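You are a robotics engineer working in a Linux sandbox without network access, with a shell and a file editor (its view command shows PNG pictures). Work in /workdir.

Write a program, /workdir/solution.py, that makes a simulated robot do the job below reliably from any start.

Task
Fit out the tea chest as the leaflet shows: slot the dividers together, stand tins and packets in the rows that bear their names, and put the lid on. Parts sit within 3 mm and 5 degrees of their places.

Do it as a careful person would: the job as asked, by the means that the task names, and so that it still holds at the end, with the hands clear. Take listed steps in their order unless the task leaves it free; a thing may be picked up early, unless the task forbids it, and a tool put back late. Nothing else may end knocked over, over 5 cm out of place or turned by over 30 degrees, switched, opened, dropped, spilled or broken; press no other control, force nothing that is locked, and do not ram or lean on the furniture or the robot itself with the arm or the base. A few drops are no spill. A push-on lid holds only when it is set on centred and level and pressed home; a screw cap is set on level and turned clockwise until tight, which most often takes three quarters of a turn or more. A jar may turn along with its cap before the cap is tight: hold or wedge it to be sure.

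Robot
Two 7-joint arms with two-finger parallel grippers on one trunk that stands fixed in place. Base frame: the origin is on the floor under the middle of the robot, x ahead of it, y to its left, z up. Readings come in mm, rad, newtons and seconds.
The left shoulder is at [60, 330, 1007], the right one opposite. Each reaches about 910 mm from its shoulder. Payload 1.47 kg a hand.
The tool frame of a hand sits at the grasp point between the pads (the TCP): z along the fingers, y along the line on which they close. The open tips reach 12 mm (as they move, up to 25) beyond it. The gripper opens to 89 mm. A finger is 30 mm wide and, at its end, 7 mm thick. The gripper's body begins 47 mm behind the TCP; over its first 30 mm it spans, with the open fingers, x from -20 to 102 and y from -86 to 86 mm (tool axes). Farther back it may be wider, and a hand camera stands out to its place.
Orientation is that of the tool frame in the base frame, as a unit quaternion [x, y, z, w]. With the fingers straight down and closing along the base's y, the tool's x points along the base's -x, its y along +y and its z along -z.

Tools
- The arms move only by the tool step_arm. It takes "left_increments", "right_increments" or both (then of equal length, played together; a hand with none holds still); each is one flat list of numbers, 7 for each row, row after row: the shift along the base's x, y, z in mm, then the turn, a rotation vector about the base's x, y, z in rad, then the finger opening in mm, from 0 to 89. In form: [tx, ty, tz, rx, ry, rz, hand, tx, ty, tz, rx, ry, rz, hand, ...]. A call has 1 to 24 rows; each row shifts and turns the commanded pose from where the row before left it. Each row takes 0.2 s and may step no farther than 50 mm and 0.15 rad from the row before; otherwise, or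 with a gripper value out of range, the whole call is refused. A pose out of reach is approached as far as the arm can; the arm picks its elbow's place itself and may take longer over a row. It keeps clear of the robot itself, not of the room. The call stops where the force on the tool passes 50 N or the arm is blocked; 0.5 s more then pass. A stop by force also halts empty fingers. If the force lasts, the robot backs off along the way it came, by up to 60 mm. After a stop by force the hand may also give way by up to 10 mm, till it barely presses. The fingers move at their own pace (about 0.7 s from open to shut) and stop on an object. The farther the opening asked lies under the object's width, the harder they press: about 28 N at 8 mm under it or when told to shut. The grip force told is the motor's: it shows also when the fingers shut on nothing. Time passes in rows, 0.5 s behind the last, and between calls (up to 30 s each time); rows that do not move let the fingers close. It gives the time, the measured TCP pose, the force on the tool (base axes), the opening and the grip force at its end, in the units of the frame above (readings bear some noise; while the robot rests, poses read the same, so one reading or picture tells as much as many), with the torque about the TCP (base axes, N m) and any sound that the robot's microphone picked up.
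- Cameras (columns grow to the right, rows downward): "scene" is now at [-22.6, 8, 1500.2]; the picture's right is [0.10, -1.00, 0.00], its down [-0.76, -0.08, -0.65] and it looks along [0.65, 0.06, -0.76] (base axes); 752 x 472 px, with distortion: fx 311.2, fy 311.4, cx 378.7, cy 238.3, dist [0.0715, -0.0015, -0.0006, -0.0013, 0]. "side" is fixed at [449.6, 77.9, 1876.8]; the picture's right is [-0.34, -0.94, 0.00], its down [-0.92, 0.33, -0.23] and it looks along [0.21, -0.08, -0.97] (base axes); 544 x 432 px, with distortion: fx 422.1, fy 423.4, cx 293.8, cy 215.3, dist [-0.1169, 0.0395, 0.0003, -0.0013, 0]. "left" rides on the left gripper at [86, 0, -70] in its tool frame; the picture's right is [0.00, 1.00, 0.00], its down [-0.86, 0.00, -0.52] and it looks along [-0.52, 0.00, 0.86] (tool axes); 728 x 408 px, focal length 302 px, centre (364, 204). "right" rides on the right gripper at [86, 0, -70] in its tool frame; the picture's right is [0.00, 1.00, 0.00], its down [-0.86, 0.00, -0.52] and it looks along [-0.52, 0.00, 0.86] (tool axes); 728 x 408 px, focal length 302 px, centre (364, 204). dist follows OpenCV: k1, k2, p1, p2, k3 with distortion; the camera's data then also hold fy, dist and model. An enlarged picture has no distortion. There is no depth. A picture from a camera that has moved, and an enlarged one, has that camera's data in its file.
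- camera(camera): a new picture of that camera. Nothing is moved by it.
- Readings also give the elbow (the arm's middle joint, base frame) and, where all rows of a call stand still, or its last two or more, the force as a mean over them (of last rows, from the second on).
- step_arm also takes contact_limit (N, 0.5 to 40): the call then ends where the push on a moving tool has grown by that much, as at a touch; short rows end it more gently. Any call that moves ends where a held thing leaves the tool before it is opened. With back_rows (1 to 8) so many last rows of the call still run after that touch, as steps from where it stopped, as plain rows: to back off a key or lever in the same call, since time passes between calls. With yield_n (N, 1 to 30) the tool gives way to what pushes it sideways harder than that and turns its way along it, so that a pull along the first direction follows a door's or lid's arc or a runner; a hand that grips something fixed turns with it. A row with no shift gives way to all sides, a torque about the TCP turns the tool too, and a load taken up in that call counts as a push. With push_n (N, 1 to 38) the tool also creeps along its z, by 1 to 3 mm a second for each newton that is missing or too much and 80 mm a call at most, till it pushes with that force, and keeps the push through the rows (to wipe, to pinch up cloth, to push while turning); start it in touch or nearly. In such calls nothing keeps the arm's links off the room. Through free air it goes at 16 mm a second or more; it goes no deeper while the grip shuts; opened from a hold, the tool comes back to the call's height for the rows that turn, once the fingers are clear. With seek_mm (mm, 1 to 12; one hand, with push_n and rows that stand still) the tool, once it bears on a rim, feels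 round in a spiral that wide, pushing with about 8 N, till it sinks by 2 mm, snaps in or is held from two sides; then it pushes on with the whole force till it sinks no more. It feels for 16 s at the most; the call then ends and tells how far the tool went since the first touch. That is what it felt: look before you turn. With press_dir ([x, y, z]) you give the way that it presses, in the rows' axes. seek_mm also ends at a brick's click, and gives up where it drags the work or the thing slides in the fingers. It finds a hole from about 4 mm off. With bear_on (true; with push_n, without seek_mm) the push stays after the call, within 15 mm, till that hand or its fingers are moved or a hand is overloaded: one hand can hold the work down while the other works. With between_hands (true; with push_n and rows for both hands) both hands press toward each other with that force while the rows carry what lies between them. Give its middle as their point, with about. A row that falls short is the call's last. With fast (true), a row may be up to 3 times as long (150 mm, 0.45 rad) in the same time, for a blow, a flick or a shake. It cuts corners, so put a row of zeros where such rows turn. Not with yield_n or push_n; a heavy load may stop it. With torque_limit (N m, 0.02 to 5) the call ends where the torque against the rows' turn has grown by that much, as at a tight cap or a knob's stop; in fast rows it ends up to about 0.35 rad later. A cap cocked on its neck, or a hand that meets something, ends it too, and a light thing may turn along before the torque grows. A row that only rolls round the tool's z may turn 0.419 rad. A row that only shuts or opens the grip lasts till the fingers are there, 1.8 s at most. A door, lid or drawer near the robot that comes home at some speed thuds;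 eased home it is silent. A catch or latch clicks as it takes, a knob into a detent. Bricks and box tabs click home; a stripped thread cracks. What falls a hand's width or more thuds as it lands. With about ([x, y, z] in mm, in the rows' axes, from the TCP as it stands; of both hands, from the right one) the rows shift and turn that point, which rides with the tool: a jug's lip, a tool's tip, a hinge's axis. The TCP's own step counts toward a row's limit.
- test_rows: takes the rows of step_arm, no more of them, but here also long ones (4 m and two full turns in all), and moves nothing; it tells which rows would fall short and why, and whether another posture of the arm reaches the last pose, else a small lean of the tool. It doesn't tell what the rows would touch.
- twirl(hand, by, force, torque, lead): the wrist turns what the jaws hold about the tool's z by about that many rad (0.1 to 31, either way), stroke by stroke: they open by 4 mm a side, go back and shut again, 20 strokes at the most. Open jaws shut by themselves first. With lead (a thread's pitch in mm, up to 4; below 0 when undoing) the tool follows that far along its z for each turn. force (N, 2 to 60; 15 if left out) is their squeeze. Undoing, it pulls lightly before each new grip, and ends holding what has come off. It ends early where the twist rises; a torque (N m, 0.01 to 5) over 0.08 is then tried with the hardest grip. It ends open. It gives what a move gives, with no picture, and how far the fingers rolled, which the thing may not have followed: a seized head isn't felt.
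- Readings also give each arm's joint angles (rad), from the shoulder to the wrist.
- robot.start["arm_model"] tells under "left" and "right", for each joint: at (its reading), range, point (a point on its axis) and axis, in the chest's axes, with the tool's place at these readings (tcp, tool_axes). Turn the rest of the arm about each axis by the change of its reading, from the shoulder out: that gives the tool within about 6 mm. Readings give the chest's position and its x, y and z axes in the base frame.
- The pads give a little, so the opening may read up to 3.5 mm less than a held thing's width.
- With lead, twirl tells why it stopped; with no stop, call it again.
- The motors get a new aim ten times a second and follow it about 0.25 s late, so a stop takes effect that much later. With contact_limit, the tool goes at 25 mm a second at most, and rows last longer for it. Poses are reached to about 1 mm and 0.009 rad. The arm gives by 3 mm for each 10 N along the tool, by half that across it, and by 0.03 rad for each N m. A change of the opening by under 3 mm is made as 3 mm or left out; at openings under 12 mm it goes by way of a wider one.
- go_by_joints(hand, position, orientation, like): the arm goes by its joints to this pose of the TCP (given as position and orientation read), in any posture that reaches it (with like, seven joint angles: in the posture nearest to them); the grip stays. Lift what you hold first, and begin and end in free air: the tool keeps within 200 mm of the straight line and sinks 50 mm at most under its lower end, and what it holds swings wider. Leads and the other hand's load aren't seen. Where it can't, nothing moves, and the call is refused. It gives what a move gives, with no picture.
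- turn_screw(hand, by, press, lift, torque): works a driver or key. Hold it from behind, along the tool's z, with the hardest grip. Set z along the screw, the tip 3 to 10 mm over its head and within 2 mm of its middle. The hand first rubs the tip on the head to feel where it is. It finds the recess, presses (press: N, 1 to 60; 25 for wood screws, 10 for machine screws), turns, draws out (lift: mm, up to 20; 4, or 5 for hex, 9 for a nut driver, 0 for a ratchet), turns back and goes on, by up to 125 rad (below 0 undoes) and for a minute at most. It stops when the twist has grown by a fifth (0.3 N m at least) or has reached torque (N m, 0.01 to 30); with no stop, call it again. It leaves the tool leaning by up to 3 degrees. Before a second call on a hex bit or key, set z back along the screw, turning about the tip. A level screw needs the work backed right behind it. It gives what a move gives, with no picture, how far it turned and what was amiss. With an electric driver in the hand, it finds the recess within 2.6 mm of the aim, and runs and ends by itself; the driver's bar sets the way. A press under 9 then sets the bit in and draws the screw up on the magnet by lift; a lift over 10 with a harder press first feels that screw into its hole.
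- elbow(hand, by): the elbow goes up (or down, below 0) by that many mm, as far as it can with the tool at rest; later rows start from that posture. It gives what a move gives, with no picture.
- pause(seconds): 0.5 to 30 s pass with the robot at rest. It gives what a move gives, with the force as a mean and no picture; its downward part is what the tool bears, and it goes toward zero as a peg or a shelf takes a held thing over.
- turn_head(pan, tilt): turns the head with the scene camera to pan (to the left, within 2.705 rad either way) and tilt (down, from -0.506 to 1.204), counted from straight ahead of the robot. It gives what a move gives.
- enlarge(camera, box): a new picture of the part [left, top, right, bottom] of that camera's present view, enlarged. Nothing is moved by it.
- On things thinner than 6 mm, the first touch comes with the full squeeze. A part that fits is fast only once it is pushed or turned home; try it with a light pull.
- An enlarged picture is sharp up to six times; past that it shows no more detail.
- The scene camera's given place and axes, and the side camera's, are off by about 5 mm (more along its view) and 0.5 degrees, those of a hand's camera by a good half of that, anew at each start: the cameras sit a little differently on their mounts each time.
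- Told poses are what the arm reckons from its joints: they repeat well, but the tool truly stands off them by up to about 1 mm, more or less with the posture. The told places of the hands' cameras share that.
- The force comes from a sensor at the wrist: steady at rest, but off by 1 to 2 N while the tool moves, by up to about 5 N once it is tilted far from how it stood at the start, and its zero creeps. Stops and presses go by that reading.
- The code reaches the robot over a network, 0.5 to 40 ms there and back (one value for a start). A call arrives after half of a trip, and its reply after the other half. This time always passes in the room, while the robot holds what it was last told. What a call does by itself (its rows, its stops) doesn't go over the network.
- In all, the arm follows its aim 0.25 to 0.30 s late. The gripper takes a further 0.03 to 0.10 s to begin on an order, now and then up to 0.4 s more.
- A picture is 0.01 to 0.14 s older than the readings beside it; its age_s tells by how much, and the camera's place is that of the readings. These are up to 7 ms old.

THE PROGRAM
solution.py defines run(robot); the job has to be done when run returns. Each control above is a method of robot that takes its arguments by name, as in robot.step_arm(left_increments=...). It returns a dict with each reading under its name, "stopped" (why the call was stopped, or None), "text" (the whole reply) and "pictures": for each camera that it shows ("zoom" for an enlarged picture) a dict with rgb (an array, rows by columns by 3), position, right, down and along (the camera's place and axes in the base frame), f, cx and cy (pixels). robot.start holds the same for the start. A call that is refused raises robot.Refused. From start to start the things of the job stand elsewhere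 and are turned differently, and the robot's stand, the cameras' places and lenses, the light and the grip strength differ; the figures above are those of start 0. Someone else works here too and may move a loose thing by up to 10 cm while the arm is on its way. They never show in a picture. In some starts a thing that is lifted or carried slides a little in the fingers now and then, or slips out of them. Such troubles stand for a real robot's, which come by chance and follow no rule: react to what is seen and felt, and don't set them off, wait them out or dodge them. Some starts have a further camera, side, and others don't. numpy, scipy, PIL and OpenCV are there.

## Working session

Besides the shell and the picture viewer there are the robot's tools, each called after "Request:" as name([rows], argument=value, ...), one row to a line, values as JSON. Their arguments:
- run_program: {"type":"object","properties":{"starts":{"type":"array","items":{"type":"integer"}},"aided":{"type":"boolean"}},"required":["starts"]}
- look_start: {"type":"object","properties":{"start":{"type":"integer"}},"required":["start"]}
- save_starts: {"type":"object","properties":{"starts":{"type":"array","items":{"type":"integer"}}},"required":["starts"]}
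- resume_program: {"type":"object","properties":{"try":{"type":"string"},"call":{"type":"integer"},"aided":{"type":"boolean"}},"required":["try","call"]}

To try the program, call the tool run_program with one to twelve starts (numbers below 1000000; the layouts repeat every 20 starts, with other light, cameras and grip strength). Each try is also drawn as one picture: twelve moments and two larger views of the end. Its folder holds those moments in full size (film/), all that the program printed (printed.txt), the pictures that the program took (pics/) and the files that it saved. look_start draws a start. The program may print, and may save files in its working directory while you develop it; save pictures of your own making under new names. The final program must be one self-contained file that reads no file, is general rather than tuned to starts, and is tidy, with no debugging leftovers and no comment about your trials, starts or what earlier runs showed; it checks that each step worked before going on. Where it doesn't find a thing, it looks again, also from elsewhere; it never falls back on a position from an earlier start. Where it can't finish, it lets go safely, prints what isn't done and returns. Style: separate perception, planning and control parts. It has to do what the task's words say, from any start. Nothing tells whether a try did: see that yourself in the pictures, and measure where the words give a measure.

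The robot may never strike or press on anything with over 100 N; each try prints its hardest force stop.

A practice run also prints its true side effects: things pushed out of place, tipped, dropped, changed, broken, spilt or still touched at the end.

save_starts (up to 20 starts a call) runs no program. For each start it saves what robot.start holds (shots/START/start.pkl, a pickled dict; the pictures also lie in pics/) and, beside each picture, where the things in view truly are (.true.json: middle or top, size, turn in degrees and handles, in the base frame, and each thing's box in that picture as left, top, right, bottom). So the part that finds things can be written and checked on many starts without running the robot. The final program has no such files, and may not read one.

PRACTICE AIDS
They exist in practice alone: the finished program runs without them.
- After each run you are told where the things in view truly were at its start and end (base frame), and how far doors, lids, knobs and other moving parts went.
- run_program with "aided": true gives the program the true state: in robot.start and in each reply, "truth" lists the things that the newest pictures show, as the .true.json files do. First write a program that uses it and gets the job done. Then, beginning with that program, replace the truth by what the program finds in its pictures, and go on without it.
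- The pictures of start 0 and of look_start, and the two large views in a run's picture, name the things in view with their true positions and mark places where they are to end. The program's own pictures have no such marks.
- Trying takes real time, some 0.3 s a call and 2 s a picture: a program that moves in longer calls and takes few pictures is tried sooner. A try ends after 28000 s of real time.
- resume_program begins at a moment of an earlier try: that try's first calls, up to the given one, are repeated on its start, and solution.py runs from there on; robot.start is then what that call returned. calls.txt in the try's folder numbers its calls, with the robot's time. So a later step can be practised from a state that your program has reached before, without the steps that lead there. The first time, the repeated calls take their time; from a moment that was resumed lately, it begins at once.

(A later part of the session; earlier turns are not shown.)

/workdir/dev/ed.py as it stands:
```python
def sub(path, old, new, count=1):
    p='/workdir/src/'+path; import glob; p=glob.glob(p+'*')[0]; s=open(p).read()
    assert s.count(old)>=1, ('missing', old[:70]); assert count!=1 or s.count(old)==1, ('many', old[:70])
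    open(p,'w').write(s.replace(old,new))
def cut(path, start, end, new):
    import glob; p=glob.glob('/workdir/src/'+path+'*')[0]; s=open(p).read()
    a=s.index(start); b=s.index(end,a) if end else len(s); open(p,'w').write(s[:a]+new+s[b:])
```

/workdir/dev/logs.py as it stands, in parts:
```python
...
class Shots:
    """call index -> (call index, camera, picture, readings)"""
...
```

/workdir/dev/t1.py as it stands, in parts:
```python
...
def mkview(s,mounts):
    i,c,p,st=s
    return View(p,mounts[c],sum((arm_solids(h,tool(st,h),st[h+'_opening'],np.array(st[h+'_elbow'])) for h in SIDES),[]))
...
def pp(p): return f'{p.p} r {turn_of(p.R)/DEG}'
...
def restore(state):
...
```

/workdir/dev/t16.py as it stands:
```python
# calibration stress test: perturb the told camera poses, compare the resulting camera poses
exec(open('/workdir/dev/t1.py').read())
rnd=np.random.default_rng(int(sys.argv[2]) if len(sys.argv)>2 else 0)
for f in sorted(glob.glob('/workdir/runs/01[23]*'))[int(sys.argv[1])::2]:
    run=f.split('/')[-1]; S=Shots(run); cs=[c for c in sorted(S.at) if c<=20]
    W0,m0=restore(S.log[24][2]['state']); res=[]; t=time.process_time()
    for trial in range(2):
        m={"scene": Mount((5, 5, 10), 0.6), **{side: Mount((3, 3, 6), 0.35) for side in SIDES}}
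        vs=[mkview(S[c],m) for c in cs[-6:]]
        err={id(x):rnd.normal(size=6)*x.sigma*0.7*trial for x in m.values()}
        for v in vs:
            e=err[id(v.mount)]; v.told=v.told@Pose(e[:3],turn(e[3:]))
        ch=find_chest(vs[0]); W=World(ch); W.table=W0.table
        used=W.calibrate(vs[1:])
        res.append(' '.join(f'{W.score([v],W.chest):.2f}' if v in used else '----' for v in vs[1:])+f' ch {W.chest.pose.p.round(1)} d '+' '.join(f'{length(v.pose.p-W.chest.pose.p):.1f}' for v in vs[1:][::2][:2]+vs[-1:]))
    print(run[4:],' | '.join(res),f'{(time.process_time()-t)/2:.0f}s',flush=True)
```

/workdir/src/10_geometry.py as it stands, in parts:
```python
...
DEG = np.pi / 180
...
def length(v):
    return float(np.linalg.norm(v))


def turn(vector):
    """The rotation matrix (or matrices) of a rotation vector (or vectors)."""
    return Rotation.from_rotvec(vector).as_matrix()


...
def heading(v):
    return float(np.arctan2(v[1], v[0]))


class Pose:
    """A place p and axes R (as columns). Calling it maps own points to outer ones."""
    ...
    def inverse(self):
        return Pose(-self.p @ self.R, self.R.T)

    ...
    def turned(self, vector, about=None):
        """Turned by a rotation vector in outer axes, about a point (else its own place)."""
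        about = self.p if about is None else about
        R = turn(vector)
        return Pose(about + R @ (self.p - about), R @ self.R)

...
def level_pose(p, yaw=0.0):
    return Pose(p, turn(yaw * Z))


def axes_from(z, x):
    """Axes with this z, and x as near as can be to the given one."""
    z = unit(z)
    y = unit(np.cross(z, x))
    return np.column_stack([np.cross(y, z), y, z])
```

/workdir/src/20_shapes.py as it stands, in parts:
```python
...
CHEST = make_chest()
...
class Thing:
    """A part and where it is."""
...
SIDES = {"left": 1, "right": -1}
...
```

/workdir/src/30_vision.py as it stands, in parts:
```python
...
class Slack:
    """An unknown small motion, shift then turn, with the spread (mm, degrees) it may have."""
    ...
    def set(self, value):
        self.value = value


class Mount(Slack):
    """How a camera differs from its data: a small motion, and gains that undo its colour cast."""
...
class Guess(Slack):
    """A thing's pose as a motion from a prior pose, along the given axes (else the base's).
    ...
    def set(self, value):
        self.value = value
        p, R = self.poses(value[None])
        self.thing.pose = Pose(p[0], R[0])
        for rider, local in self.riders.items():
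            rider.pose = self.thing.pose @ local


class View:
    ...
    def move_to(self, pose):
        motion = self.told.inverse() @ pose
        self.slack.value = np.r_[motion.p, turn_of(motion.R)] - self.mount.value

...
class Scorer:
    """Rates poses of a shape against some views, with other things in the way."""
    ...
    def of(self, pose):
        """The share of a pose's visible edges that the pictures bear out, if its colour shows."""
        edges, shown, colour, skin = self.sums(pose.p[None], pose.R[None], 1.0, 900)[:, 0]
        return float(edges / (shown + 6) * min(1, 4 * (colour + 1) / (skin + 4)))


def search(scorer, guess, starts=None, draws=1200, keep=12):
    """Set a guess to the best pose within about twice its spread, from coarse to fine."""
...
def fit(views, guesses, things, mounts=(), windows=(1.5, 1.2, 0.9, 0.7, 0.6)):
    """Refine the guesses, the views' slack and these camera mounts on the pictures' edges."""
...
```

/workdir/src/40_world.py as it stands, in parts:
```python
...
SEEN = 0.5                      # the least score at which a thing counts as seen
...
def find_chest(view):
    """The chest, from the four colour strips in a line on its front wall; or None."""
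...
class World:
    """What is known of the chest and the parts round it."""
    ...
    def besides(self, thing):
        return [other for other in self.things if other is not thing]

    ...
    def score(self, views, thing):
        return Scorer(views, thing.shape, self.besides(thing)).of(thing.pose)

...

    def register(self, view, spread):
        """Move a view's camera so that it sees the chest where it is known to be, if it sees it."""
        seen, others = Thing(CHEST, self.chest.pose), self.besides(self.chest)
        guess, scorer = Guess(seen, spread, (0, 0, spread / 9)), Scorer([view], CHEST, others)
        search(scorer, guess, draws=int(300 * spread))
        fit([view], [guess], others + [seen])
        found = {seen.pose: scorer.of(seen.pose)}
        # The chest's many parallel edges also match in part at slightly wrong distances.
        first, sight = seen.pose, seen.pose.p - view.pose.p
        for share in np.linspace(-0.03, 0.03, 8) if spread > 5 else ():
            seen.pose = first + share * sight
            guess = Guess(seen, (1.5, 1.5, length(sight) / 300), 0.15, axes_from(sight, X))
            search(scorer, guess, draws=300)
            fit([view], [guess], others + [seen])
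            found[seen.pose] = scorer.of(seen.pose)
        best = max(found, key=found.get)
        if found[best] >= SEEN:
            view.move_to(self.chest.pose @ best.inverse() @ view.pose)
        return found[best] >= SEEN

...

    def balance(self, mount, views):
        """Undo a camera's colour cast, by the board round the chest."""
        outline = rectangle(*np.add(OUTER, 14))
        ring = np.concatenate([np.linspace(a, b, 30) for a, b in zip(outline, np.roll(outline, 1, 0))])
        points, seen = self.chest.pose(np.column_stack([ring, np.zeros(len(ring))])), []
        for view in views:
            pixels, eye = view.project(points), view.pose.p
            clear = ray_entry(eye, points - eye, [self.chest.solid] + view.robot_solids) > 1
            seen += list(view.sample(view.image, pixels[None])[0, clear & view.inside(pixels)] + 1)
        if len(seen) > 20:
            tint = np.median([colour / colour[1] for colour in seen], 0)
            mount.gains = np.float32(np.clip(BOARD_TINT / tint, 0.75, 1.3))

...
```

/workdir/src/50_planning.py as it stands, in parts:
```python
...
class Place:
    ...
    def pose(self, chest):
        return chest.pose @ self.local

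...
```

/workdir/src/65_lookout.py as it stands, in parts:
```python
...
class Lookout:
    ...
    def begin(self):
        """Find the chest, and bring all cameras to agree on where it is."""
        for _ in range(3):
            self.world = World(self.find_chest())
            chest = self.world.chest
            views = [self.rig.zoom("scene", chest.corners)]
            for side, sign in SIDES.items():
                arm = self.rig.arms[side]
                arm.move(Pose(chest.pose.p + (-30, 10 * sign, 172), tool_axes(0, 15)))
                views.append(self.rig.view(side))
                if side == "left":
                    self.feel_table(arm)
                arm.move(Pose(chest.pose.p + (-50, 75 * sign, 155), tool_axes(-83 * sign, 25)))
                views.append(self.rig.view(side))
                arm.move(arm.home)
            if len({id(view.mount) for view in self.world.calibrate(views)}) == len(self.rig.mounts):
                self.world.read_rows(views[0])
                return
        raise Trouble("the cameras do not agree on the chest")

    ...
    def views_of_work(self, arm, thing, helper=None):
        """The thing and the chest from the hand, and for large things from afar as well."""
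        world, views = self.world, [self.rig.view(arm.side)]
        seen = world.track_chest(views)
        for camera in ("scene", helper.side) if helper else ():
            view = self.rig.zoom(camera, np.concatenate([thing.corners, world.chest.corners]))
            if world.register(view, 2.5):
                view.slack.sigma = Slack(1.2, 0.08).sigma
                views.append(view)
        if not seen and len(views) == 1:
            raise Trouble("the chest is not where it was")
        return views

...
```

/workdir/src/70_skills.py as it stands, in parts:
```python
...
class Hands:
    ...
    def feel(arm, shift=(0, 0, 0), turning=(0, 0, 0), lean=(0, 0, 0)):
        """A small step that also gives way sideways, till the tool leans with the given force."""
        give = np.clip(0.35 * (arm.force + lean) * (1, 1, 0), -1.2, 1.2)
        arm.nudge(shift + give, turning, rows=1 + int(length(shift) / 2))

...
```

```bash
cd /workdir; python3 - <<'E'
exec(open('dev/ed.py').read())
cut('40','    def register(self','    def balance(','''    def sight_chest(self, view, spread):
        """Where one view alone sees the chest, or None."""
        seen, others = Thing(CHEST, self.chest.pose), self.besides(self.chest)
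        scorer, found = Scorer([view], CHEST, others), {}

        def try_out(guess, draws):
            search(scorer, guess, draws=draws)
            fit([view], [guess], others + [seen])
            found[seen.pose] = scorer.of(seen.pose)

        try_out(Guess(seen, spread, (0, 0, spread / 9)), int(300 * spread))
        first, sight = seen.pose, seen.pose.p - view.pose.p
        # The chest's many parallel edges match in part at slightly wrong distances as well.
        for share in np.linspace(-0.03, 0.03, 8) if spread > 5 else ():
            seen.pose = first + share * sight
            try_out(Guess(seen, (1.5, 1.5, length(sight) / 300), 0.15, axes_from(sight, X)), 300)
        return max(found, key=found.get) if max(found.values()) >= SEEN else None

    def register(self, view, seen):
        """Move a view's camera so that the chest, which it sees at some pose, is where it belongs."""
        view.move_to(self.chest.pose @ seen.inverse() @ view.pose)

    def calibrate(self, views):
        """Place the chest on the table and correct the cameras' mounts. Gives the views used."""
        self.chest.pose.p[2] = self.table
        seen = {view: self.sight_chest(view, 11) or self.sight_chest(view, 22) for view in views}
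        used = [view for view in views if seen[view]]
        if not used:
            return []
        weights = [length(seen[view].p - view.pose.p) ** -2 for view in used]
        p, x = np.average([(seen[view].p, seen[view].x) for view in used], 0, weights)
        self.chest.pose = level_pose((*p[:2], self.table), heading(x))
        mounts = {view.mount: [other for other in used if other.mount is view.mount] for view in used}
        for mount, own in mounts.items():
            for view in own:
                self.register(view, seen[view])
            shared = np.mean([view.slack.value for view in own], 0)
            mount.set(mount.value + shared)
            for view in own:
                view.slack.value, view.slack.sigma = view.slack.value - shared, Slack(0.35, 0.04).sigma
        fit(used, [Guess(self.chest, (20, 20, 0.05), (0, 0, 3))], [self.chest], list(mounts),
            (1.5, 1.5, 1.2, 1, 0.8, 0.6, 0.6))
        for mount, own in mounts.items():
            self.balance(mount, own)
        return [view for view in used if self.score([view], self.chest) >= SEEN]

''')
sub('65','''            if world.register(view, 2.5):
                view.slack.sigma''','''            sighted = world.sight_chest(view, 2.5)
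            if sighted:
                world.register(view, sighted)
                view.slack.sigma''')
sub('65',"len({id(view.mount) for view","len({view.mount for view")
E
export OMP_NUM_THREADS=1 OPENBLAS_NUM_THREADS=1; for seed in 0 1; do (python3 dev/t16.py 0 $seed > /tmp/o0 2>&1 &  python3 dev/t16.py 1 $seed > /tmp/o1 2>&1; wait); cat /tmp/o0 /tmp/o1 | cut -c1-190; done
```

```text
start1 0.79 0.72 0.75 0.70 0.74 ch [669.1  39.6 728. ] d 1038.9 251.3 260.3 | 0.79 0.72 0.75 0.70 0.74 ch [669.   39.6 728. ] d 1038.8 251.3 260.3 4s
start103 0.79 0.72 0.76 0.71 0.72 ch [669.   38.8 728.1] d 1041.6 253.0 261.0 | 0.79 0.72 0.77 0.71 0.71 ch [669.   38.8 728.1] d 1041.6 253.0 261.0 4s
start105 0.82 0.70 0.76 0.73 0.79 ch [669.7  39.  727.7] d 1050.6 252.8 250.5 | 0.82 0.70 0.76 0.73 0.78 ch [669.7  39.  727.7] d 1050.6 252.8 250.5 4s
start107 0.83 0.75 0.75 0.74 0.75 ch [669.2  39.8 727.9] d 1029.9 263.8 257.4 | 0.83 0.75 0.75 0.75 0.76 ch [669.2  39.8 727.9] d 1029.9 263.8 257.4 5s
start3 0.79 0.74 0.75 0.74 0.77 ch [669.   40.1 727.8] d 1041.4 256.6 257.9 | 0.79 0.74 0.75 0.75 0.77 ch [669.   40.1 727.8] d 1041.4 256.6 257.9 5s
start105 0.83 0.70 0.76 0.73 0.77 ch [669.4  39.4 727.7] d 1050.6 253.1 247.2 | 0.83 0.70 0.76 0.73 0.77 ch [669.4  39.3 727.7] d 1050.6 253.1 247.2 5s
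start109 0.78 0.71 0.73 0.75 0.74 ch [669.   40.1 727.8] d 1035.5 265.6 261.9 | 0.78 ---- 0.73 0.72 0.68 ch [661.4  47.2 727.8] d 1035.6 265.5 262.2 5s
start102 0.82 0.64 0.71 0.75 0.76 ch [669.9  40.7 728.2] d 1028.9 258.1 257.8 | 0.82 0.64 0.71 0.75 0.76 ch [669.8  40.7 728.2] d 1028.8 258.0 257.8 5s
start104 0.72 0.83 0.70 0.74 0.71 ch [668.6  39.2 728.2] d 1037.0 261.0 263.4 | 0.72 0.83 0.70 0.74 0.71 ch [668.6  39.2 728.2] d 1037.0 261.0 263.4 4s
start106 0.74 0.75 0.78 0.71 0.73 ch [668.8  39.4 727.4] d 1044.2 252.9 255.9 | 0.74 0.75 0.78 0.71 0.74 ch [668.8  39.4 727.4] d 1044.1 252.9 256.0 4s
start2 0.84 0.74 0.75 0.74 0.73 ch [669.9  39.5 728.4] d 1038.0 254.7 254.9 | 0.84 0.73 0.75 0.74 0.74 ch [669.9  39.5 728.4] d 1038.0 254.7 254.9 4s
start4 0.81 0.74 0.76 0.71 0.74 ch [668.6  39.6 727.6] d 1035.2 267.6 262.3 | 0.81 0.74 0.76 0.71 0.74 ch [668.6  39.6 727.6] d 1035.2 267.6 262.4 5s
start108 0.78 0.72 0.76 0.73 0.75 ch [669.3  39.6 727.7] d 1032.7 263.6 263.4 | 0.78 0.72 0.77 0.72 0.75 ch [669.2  39.5 727.7] d 1032.7 263.6 263.4 5s
start110 0.73 0.72 0.75 0.72 0.75 ch [669.3  40.7 727.5] d 1049.9 251.9 247.8 | 0.73 0.71 0.74 0.72 0.69 ch [667.6  42.1 727.5] d 1050.0 251.9 248.5 5s
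start1 0.79 0.72 0.75 0.70 0.74 ch [669.1  39.6 728. ] d 1038.9 251.3 260.3 | 0.78 0.72 0.75 0.70 0.74 ch [669.2  39.5 728. ] d 1038.9 251.3 260.3 5s
start103 0.79 0.72 0.76 0.71 0.72 ch [669.   38.8 728.1] d 1041.6 253.0 261.0 | 0.79 0.72 0.76 0.71 0.72 ch [669.   38.8 728.1] d 1041.7 253.0 261.0 5s
start105 0.82 0.70 0.76 0.73 0.79 ch [669.7  39.  727.7] d 1050.6 252.8 250.5 | 0.82 0.70 0.76 0.73 0.79 ch [669.6  39.  727.7] d 1050.6 252.8 250.5 5s
start107 0.83 0.75 0.75 0.74 0.75 ch [669.2  39.8 727.9] d 1029.9 263.8 257.4 | 0.83 0.75 0.75 0.74 0.75 ch [669.2  39.8 727.9] d 1029.9 263.8 257.4 5s
start3 0.79 0.74 0.75 0.74 0.77 ch [669.   40.1 727.8] d 1041.4 256.6 257.9 | 0.79 0.74 0.75 0.75 0.77 ch [669.   40.1 727.8] d 1041.3 256.6 257.9 5s
start105 0.83 0.70 0.76 0.73 0.77 ch [669.4  39.4 727.7] d 1050.6 253.1 247.2 | 0.83 0.70 0.76 0.73 0.77 ch [669.4  39.4 727.7] d 1050.6 253.1 247.2 4s
start109 0.78 0.71 0.73 0.75 0.74 ch [669.   40.1 727.8] d 1035.5 265.6 261.9 | 0.78 0.70 0.73 0.75 0.74 ch [669.   40.1 727.8] d 1035.5 265.6 261.9 4s
start102 0.82 0.64 0.71 0.75 0.76 ch [669.9  40.7 728.2] d 1028.9 258.1 257.8 | 0.82 0.63 0.71 0.75 0.76 ch [670.   40.6 728.2] d 1028.9 258.1 257.8 5s
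start104 0.72 0.83 0.70 0.74 0.71 ch [668.6  39.2 728.2] d 1037.0 261.0 263.4 | 0.72 0.83 0.69 0.74 0.71 ch [668.8  39.3 728.2] d 1037.0 261.0 263.4 4s
start106 0.74 0.75 0.78 0.71 0.73 ch [668.8  39.4 727.4] d 1044.2 252.9 255.9 | 0.74 0.75 0.78 0.71 0.73 ch [668.8  39.4 727.4] d 1044.2 252.9 255.9 5s
start2 0.84 0.74 0.75 0.74 0.73 ch [669.9  39.5 728.4] d 1038.0 254.7 254.9 | 0.84 0.74 0.76 0.74 0.73 ch [669.9  39.5 728.4] d 1038.0 254.7 254.9 5s
start4 0.81 0.74 0.76 0.71 0.74 ch [668.6  39.6 727.6] d 1035.2 267.6 262.3 | 0.81 0.74 0.76 0.71 0.74 ch [668.6  39.5 727.6] d 1035.1 267.6 262.3 4s
start108 0.78 0.72 0.76 0.73 0.75 ch [669.3  39.6 727.7] d 1032.7 263.6 263.4 | 0.78 0.72 0.76 0.73 0.75 ch [669.3  39.7 727.7] d 1032.7 263.6 263.4 4s
start110 0.73 0.72 0.75 0.72 0.75 ch [669.3  40.7 727.5] d 1049.9 251.9 247.8 | 0.73 0.72 0.75 0.72 0.75 ch [669.3  40.7 727.5] d 1049.9 252.0 247.8 4s
```

```bash
cd /workdir; cat > /tmp/d.py <<'E'
exec(open('/workdir/dev/t1.py').read())
rnd=np.random.default_rng(5); N=0; bad=0
for run in ('013_start109','013_start110','012_start102','012_start104'):
    S=Shots(run); cs=[c for c in sorted(S.at) if c<=20]
    W0,m=restore(S.log[24][2]['state']); vs=[mkview(S[c],m) for c in cs[-5:]]
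    W=World(W0.chest); W.table=W0.table; W.calibrate(vs); true=W.chest.pose; out=[]
    for v in vs:
        for k in range(8):
            W.chest.pose=true.turned(rnd.normal()*.7*DEG*Z)+rnd.normal(size=3)*(9,9,5)
            s=W.sight_chest(v,11); N+=1
            if s is None or length(s.p-true.p)>2.5: bad+=1; out.append((vs.index(v),(W.chest.pose.p-true.p).round(0),s and (s.p-true.p).round(0),s and round(W.score([v],Thing(CHEST,s)) if 0 else Scorer([v],CHEST,[]).of(s),2)))
    print(run,*out,sep='\n   ')
print(bad,N)
E
time python3 /tmp/d.py
```

```text
013_start109
013_start110
012_start102
012_start104
0 160
real	1m53.050s
user	2m35.202s
sys	0m1.501s
```

```bash
cd /workdir; cat > /tmp/d.py <<'E'
exec(open('/workdir/dev/t1.py').read())
rnd=np.random.default_rng(0)
for k in range(6*2*3): rnd.normal(size=6)
for run in ('013_start109',):
    S=Shots(run); cs=[c for c in sorted(S.at) if c<=20]
    W0,m0=restore(S.log[24][2]['state'])
    for trial in range(2):
        m={"scene": Mount((5, 5, 10), 0.6), **{side: Mount((3, 3, 6), 0.35) for side in SIDES}}
        vs=[mkview(S[c],m) for c in cs[-6:]]
        err={id(x):rnd.normal(size=6)*x.sigma*0.7*trial for x in m.values()}
        for v in vs:
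            e=err[id(v.mount)]; v.told=v.told@Pose(e[:3],turn(e[3:]))
        print([(e[:3],e[3:]/DEG) for e in err.values()])
        ch=find_chest(vs[0]); W=World(ch); W.table=W0.table; print(pp(ch.pose)); ch.pose.p[2]=W.table
        for v in vs[1:]:
            s=W.sight_chest(v,11); print('  ',s and pp(s), s and Scorer([v],CHEST,[]).of(s))
E
time python3 /tmp/d.py
```

```text
[(array([-0., -0., -0.]), array([ 0., -0., -0.])), (array([-0.,  0., -0.]), array([ 0.,  0., -0.])), (array([-0., -0., -0.]), array([-0.,  0.,  0.]))]
[673.25  47.75 732.58] r [0.   0.   0.17]
   [671.22  48.32 734.97] r [ 0.35 -0.69  0.4 ] 0.7805142522033781
   [667.86  36.89 727.34] r [-0.09 -0.18 -0.08] 0.7084886787351498
   [666.35  40.18 727.06] r [-0.16  0.16 -0.09] 0.7345015716552734
   [668.23  39.06 726.56] r [0.04 0.1  0.19] 0.7491963203317427
   [670.64  40.08 726.7 ] r [-0.11  0.15  0.2 ] 0.7405465280907786
[(array([ -4.4 ,  -4.14, -12.38]), array([-0.4 , -1.3 , -0.48])), (array([ 2.72, -0.73,  3.59]), array([-0.12,  0.43,  0.05])), (array([-0.8 ,  5.36, -1.36]), array([-0.3 ,  0.05, -0.01]))]
[660.57  75.78 739.14] r [0.   0.   1.21]
   [658.91  75.78 742.34] r [ 0.79 -0.31  1.52] 0.7778602566388991
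   [667.09  52.52 723.46] r [-0.3   0.    0.04] 0.5135964205349919
   [661.69  64.45 722.74] r [-0.16  0.27 -0.09] 0.6241587666631903
   [662.03  39.66 729.56] r [0.   0.29 0.21] 0.7442459446692753
   [669.22  40.48 728.48] r [-0.28  0.1   0.19] 0.6959727894176136
real	0m9.583s
user	0m12.567s
sys	0m0.394s
```

```bash
cd /workdir; python3 - <<'E'
exec(open('dev/ed.py').read())
sub('40','''    def sight_chest(self, view, spread):
        """Where one view alone sees the chest, or None."""''','''    def sight_chest(self, view, calibrated=True):
        """Where one view alone sees the chest, or None."""''')
sub('40','''        try_out(Guess(seen, spread, (0, 0, spread / 9)), int(300 * spread))
        first, sight = seen.pose, seen.pose.p - view.pose.p
        # The chest's many parallel edges match in part at slightly wrong distances as well.
        for share in np.linspace(-0.03, 0.03, 8) if spread > 5 else ():
''','''        for spread in (2.5,) if calibrated else (20, 10):
            try_out(Guess(seen, (spread, spread, min(spread, 10)), (0, 0, spread / 9)), int(300 * spread))
        first = max(found, key=found.get)
        sight = first.p - view.pose.p
        # The chest's many parallel edges match in part at slightly wrong distances as well.
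        for share in () if calibrated else np.linspace(-0.03, 0.03, 8):
''')
sub('40',"self.sight_chest(view, 11) or self.sight_chest(view, 22)","self.sight_chest(view, calibrated=False)")
sub('65',"world.sight_chest(view, 2.5)","world.sight_chest(view)")
sub('70','''        give = np.clip(0.35 * (arm.force + lean) * (1, 1, 0), -1.2, 1.2)
''','''        push = (arm.force + lean) * (1, 1, 0)
        give = np.clip(0.4 * (push - np.clip(push, -0.4, 0.4)), -1.2, 1.2)
''')
E
sed -i 's/size=6)\*x.sigma\*0.7\*trial/size=6)*x.sigma*0.9/' dev/t16.py
export OMP_NUM_THREADS=1 OPENBLAS_NUM_THREADS=1; for seed in 0 ; do (python3 dev/t16.py 0 $seed > /tmp/o0 2>&1 &  python3 dev/t16.py 1 $seed > /tmp/o1 2>&1; wait); cat /tmp/o0 /tmp/o1 | sed 's/ d [0-9. ]*//g'; done
```

```text
start1 0.78 0.72 0.75 0.70 0.74 ch [669.   39.6 728. ]| 0.79 0.72 0.75 0.70 0.74 ch [669.   39.6 728. ]s
start103 0.79 0.72 0.77 0.71 0.72 ch [668.9  38.7 728.1]| 0.79 0.72 0.76 0.71 0.72 ch [669.   38.8 728.1]s
start105 0.82 0.70 0.76 0.73 0.78 ch [669.6  39.  727.7]| 0.82 0.70 0.76 0.73 0.78 ch [669.7  39.  727.7]s
start107 0.83 0.76 0.75 0.74 0.76 ch [669.2  39.7 727.9]| 0.83 0.75 0.75 0.74 0.76 ch [669.1  39.8 727.9]s
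start3 0.79 0.74 0.75 0.75 0.77 ch [669.   40.2 727.8]| 0.79 0.74 0.75 0.75 0.77 ch [669.   40.1 727.8]s
start105 0.83 0.71 0.76 0.73 0.77 ch [669.4  39.4 727.7]| 0.83 0.70 0.76 0.73 0.77 ch [669.4  39.3 727.7]s
start109 0.69 0.71 0.73 0.74 0.74 ch [669.1  40.1 727.8]| 0.78 0.71 0.73 0.75 0.74 ch [669.   40.1 727.8]s
start102 0.82 0.63 0.71 0.75 0.76 ch [669.8  40.8 728.2]| 0.82 0.63 0.71 0.75 0.76 ch [669.8  40.7 728.2]s
start104 0.72 0.83 0.70 0.74 0.71 ch [668.3  39.  728.2]| 0.72 0.83 0.70 0.74 0.71 ch [668.5  39.1 728.2]s
start106 0.74 0.75 0.78 0.71 0.74 ch [668.8  39.4 727.4]| 0.74 0.75 0.78 0.71 0.74 ch [668.8  39.4 727.4]s
start2 0.84 0.73 0.75 0.74 0.73 ch [669.9  39.4 728.4]| 0.84 0.73 0.75 0.74 0.74 ch [669.8  39.5 728.4]s
start4 0.81 0.74 0.76 0.71 0.74 ch [668.7  39.6 727.6]| 0.81 0.74 0.76 0.71 0.74 ch [668.6  39.6 727.6]s
start108 0.78 0.72 0.77 0.73 0.75 ch [669.3  39.7 727.7]| 0.78 0.72 0.77 0.72 0.75 ch [669.2  39.5 727.7]s
start110 0.67 0.72 0.75 0.72 0.74 ch [669.4  40.7 727.5]| 0.73 0.72 0.75 0.72 0.75 ch [669.3  40.6 727.5]s
```

```bash
cd /workdir; sed -i 's/used=W.calibrate(vs\[1:\])/W.calibrate(vs[1:]); used=W.calibrate(vs[1:])/' dev/t16.py
export OMP_NUM_THREADS=1 OPENBLAS_NUM_THREADS=1; for seed in 0 ; do (python3 dev/t16.py 0 $seed > /tmp/o0 2>&1 &  python3 dev/t16.py 1 $seed > /tmp/o1 2>&1; wait); cat /tmp/o0 /tmp/o1 | sed 's/ d [0-9. ]*//g'; done
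```

```text
start1 0.79 0.72 0.75 0.70 0.74 ch [669.   39.6 728. ]| 0.79 0.72 0.75 0.70 0.74 ch [669.   39.6 728. ]s
start103 0.79 0.72 0.77 0.71 0.72 ch [668.9  38.7 728.1]| 0.79 0.72 0.77 0.71 0.71 ch [669.   38.8 728.1]s
start105 0.82 0.70 0.76 0.73 0.78 ch [669.6  39.  727.7]| 0.82 0.70 0.76 0.73 0.78 ch [669.7  39.  727.7]s
start107 0.83 0.76 0.75 0.74 0.76 ch [669.2  39.7 727.9]| 0.83 0.75 0.75 0.74 0.76 ch [669.1  39.8 727.9]s
start3 0.79 0.74 0.75 0.75 0.77 ch [669.   40.2 727.8]| 0.79 0.74 0.75 0.75 0.77 ch [669.   40.1 727.8]s
start105 0.83 0.71 0.76 0.73 0.77 ch [669.4  39.4 727.7]| 0.83 0.70 0.76 0.73 0.77 ch [669.4  39.3 727.7]s
start109 0.69 0.71 0.73 0.74 0.74 ch [669.1  40.1 727.8]| 0.78 0.71 0.73 0.75 0.74 ch [669.   40.1 727.8]s
start102 0.82 0.63 0.72 0.75 0.76 ch [669.8  40.8 728.2]| 0.82 0.63 0.71 0.75 0.76 ch [669.8  40.7 728.2]s
start104 0.72 0.83 0.70 0.74 0.71 ch [668.3  39.  728.2]| 0.72 0.83 0.70 0.74 0.71 ch [668.5  39.1 728.2]s
start106 0.74 0.75 0.78 0.71 0.74 ch [668.8  39.4 727.4]| 0.74 0.75 0.78 0.71 0.74 ch [668.8  39.4 727.4]s
start2 0.84 0.73 0.75 0.74 0.73 ch [669.9  39.4 728.4]| 0.84 0.73 0.76 0.74 0.74 ch [669.8  39.5 728.4]s
start4 0.81 0.74 0.76 0.71 0.74 ch [668.7  39.6 727.6]| 0.81 0.74 0.76 0.71 0.74 ch [668.6  39.6 727.6]s
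start108 0.78 0.72 0.77 0.73 0.75 ch [669.3  39.7 727.7]| 0.78 0.72 0.77 0.72 0.75 ch [669.2  39.5 727.7]s
start110 0.67 0.72 0.75 0.72 0.74 ch [669.4  40.7 727.5]| 0.73 0.72 0.75 0.72 0.75 ch [669.3  40.6 727.5]s
```

```bash
cd /workdir; sed -i 's/W.calibrate(vs\[1:\]); used=/used=/' dev/t16.py; sed -i 's|length(sight) / 300), 0.15, axes_from(sight, X)), 300)|length(sight) / 300), 0.6, axes_from(sight, X)), 500)|' src/40_world.py
export OMP_NUM_THREADS=1 OPENBLAS_NUM_THREADS=1; for seed in 0 3; do (python3 dev/t16.py 0 $seed > /tmp/o0 2>&1 &  python3 dev/t16.py 1 $seed > /tmp/o1 2>&1; wait); cat /tmp/o0 /tmp/o1 | sed 's/ d [0-9. ]*//g'; done
```

```text
start1 0.78 0.72 0.75 0.70 0.74 ch [669.   39.6 728. ]| 0.79 0.72 0.75 0.70 0.74 ch [669.   39.6 728. ]s
start103 0.79 0.72 0.76 0.71 0.72 ch [668.9  38.7 728.1]| 0.79 0.72 0.76 0.71 0.72 ch [669.   38.8 728.1]s
start105 0.82 0.70 0.76 0.73 0.78 ch [669.6  39.  727.7]| 0.82 0.70 0.76 0.73 0.78 ch [669.7  39.  727.7]s
start107 0.83 0.75 0.75 0.74 0.76 ch [669.2  39.7 727.9]| 0.83 0.75 0.75 0.74 0.76 ch [669.1  39.8 727.9]s
start3 0.79 0.74 0.75 0.75 0.77 ch [669.   40.2 727.8]| 0.79 0.74 0.75 0.75 0.77 ch [669.   40.1 727.8]s
start105 0.83 0.71 0.76 0.73 0.77 ch [669.4  39.4 727.7]| 0.83 0.70 0.76 0.73 0.77 ch [669.4  39.3 727.7]s
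start109 0.69 0.71 0.73 0.74 0.74 ch [669.1  40.1 727.8]| 0.78 0.71 0.73 0.75 0.74 ch [669.   40.1 727.8]s
start102 0.82 0.63 0.72 0.75 0.76 ch [669.8  40.8 728.2]| 0.82 0.64 0.71 0.75 0.76 ch [669.8  40.7 728.2]s
start104 0.72 0.83 0.70 0.74 0.71 ch [668.3  39.  728.2]| 0.72 0.83 0.70 0.74 0.71 ch [668.5  39.1 728.2]s
start106 0.74 0.75 0.78 0.71 0.74 ch [668.8  39.4 727.4]| 0.74 0.75 0.78 0.71 0.74 ch [668.8  39.4 727.4]s
start2 0.84 0.73 0.75 0.74 0.73 ch [669.9  39.4 728.4]| 0.84 0.73 0.75 0.74 0.74 ch [669.8  39.5 728.4]s
start4 0.81 0.74 0.76 0.71 0.74 ch [668.7  39.6 727.6]| 0.81 0.74 0.76 0.71 0.74 ch [668.6  39.6 727.6]s
start108 0.78 0.72 0.77 0.73 0.75 ch [669.3  39.7 727.7]| 0.78 0.72 0.77 0.72 0.75 ch [669.2  39.5 727.7]s
start110 0.73 0.72 0.75 0.72 0.74 ch [669.3  40.7 727.5]| 0.73 0.72 0.75 0.72 0.75 ch [669.3  40.6 727.5]s
start1 0.79 0.72 0.76 0.70 0.74 ch [669.1  39.7 728. ]| 0.79 0.72 0.76 0.70 0.74 ch [669.1  39.6 728. ]s
start103 0.79 0.72 0.77 0.71 0.72 ch [668.9  38.7 728.1]| 0.79 0.72 0.76 0.71 0.72 ch [669.   38.8 728.1]s
start105 0.82 0.70 0.76 0.73 0.79 ch [669.7  39.  727.7]| 0.82 0.70 0.76 0.73 0.79 ch [669.6  39.  727.7]s
start107 0.83 0.75 0.75 0.75 0.76 ch [669.2  40.  727.9]| 0.83 0.75 0.75 0.75 0.76 ch [669.3  39.8 727.9]s
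start3 0.79 0.74 0.76 0.74 0.77 ch [669.   40.2 727.8]| 0.79 0.74 0.75 0.75 0.77 ch [669.1  40.1 727.8]s
start105 0.83 0.70 0.76 0.73 0.77 ch [669.4  39.4 727.7]| 0.83 0.70 0.76 0.73 0.77 ch [669.4  39.4 727.7]s
start109 0.78 0.70 0.73 0.75 0.74 ch [669.   40.1 727.8]| 0.78 0.71 0.73 0.75 0.74 ch [669.   40.1 727.8]s
start102 0.82 0.64 0.71 0.75 0.76 ch [669.9  40.9 728.2]| 0.82 0.64 0.71 0.75 0.76 ch [669.9  40.7 728.2]s
start104 0.72 0.83 0.70 0.74 0.71 ch [668.4  39.1 728.2]| 0.72 0.83 0.69 0.74 0.71 ch [668.7  39.3 728.2]s
start106 0.74 0.75 0.78 0.71 0.74 ch [668.8  39.4 727.4]| 0.74 0.75 0.78 0.71 0.74 ch [668.8  39.4 727.4]s
start2 0.83 0.74 0.75 0.74 0.73 ch [669.9  39.6 728.4]| 0.84 0.74 0.76 0.74 0.74 ch [670.   39.5 728.4]s
start4 0.81 0.74 0.76 0.71 0.74 ch [668.6  39.6 727.6]| 0.81 0.74 0.76 0.71 0.74 ch [668.6  39.5 727.6]s
start108 0.78 0.72 0.76 0.72 0.75 ch [669.2  39.6 727.7]| 0.78 0.72 0.76 0.72 0.75 ch [669.3  39.6 727.7]s
start110 0.73 0.72 0.75 0.72 0.74 ch [669.3  40.7 727.5]| 0.73 0.72 0.75 0.72 0.75 ch [669.3  40.6 727.5]s
```

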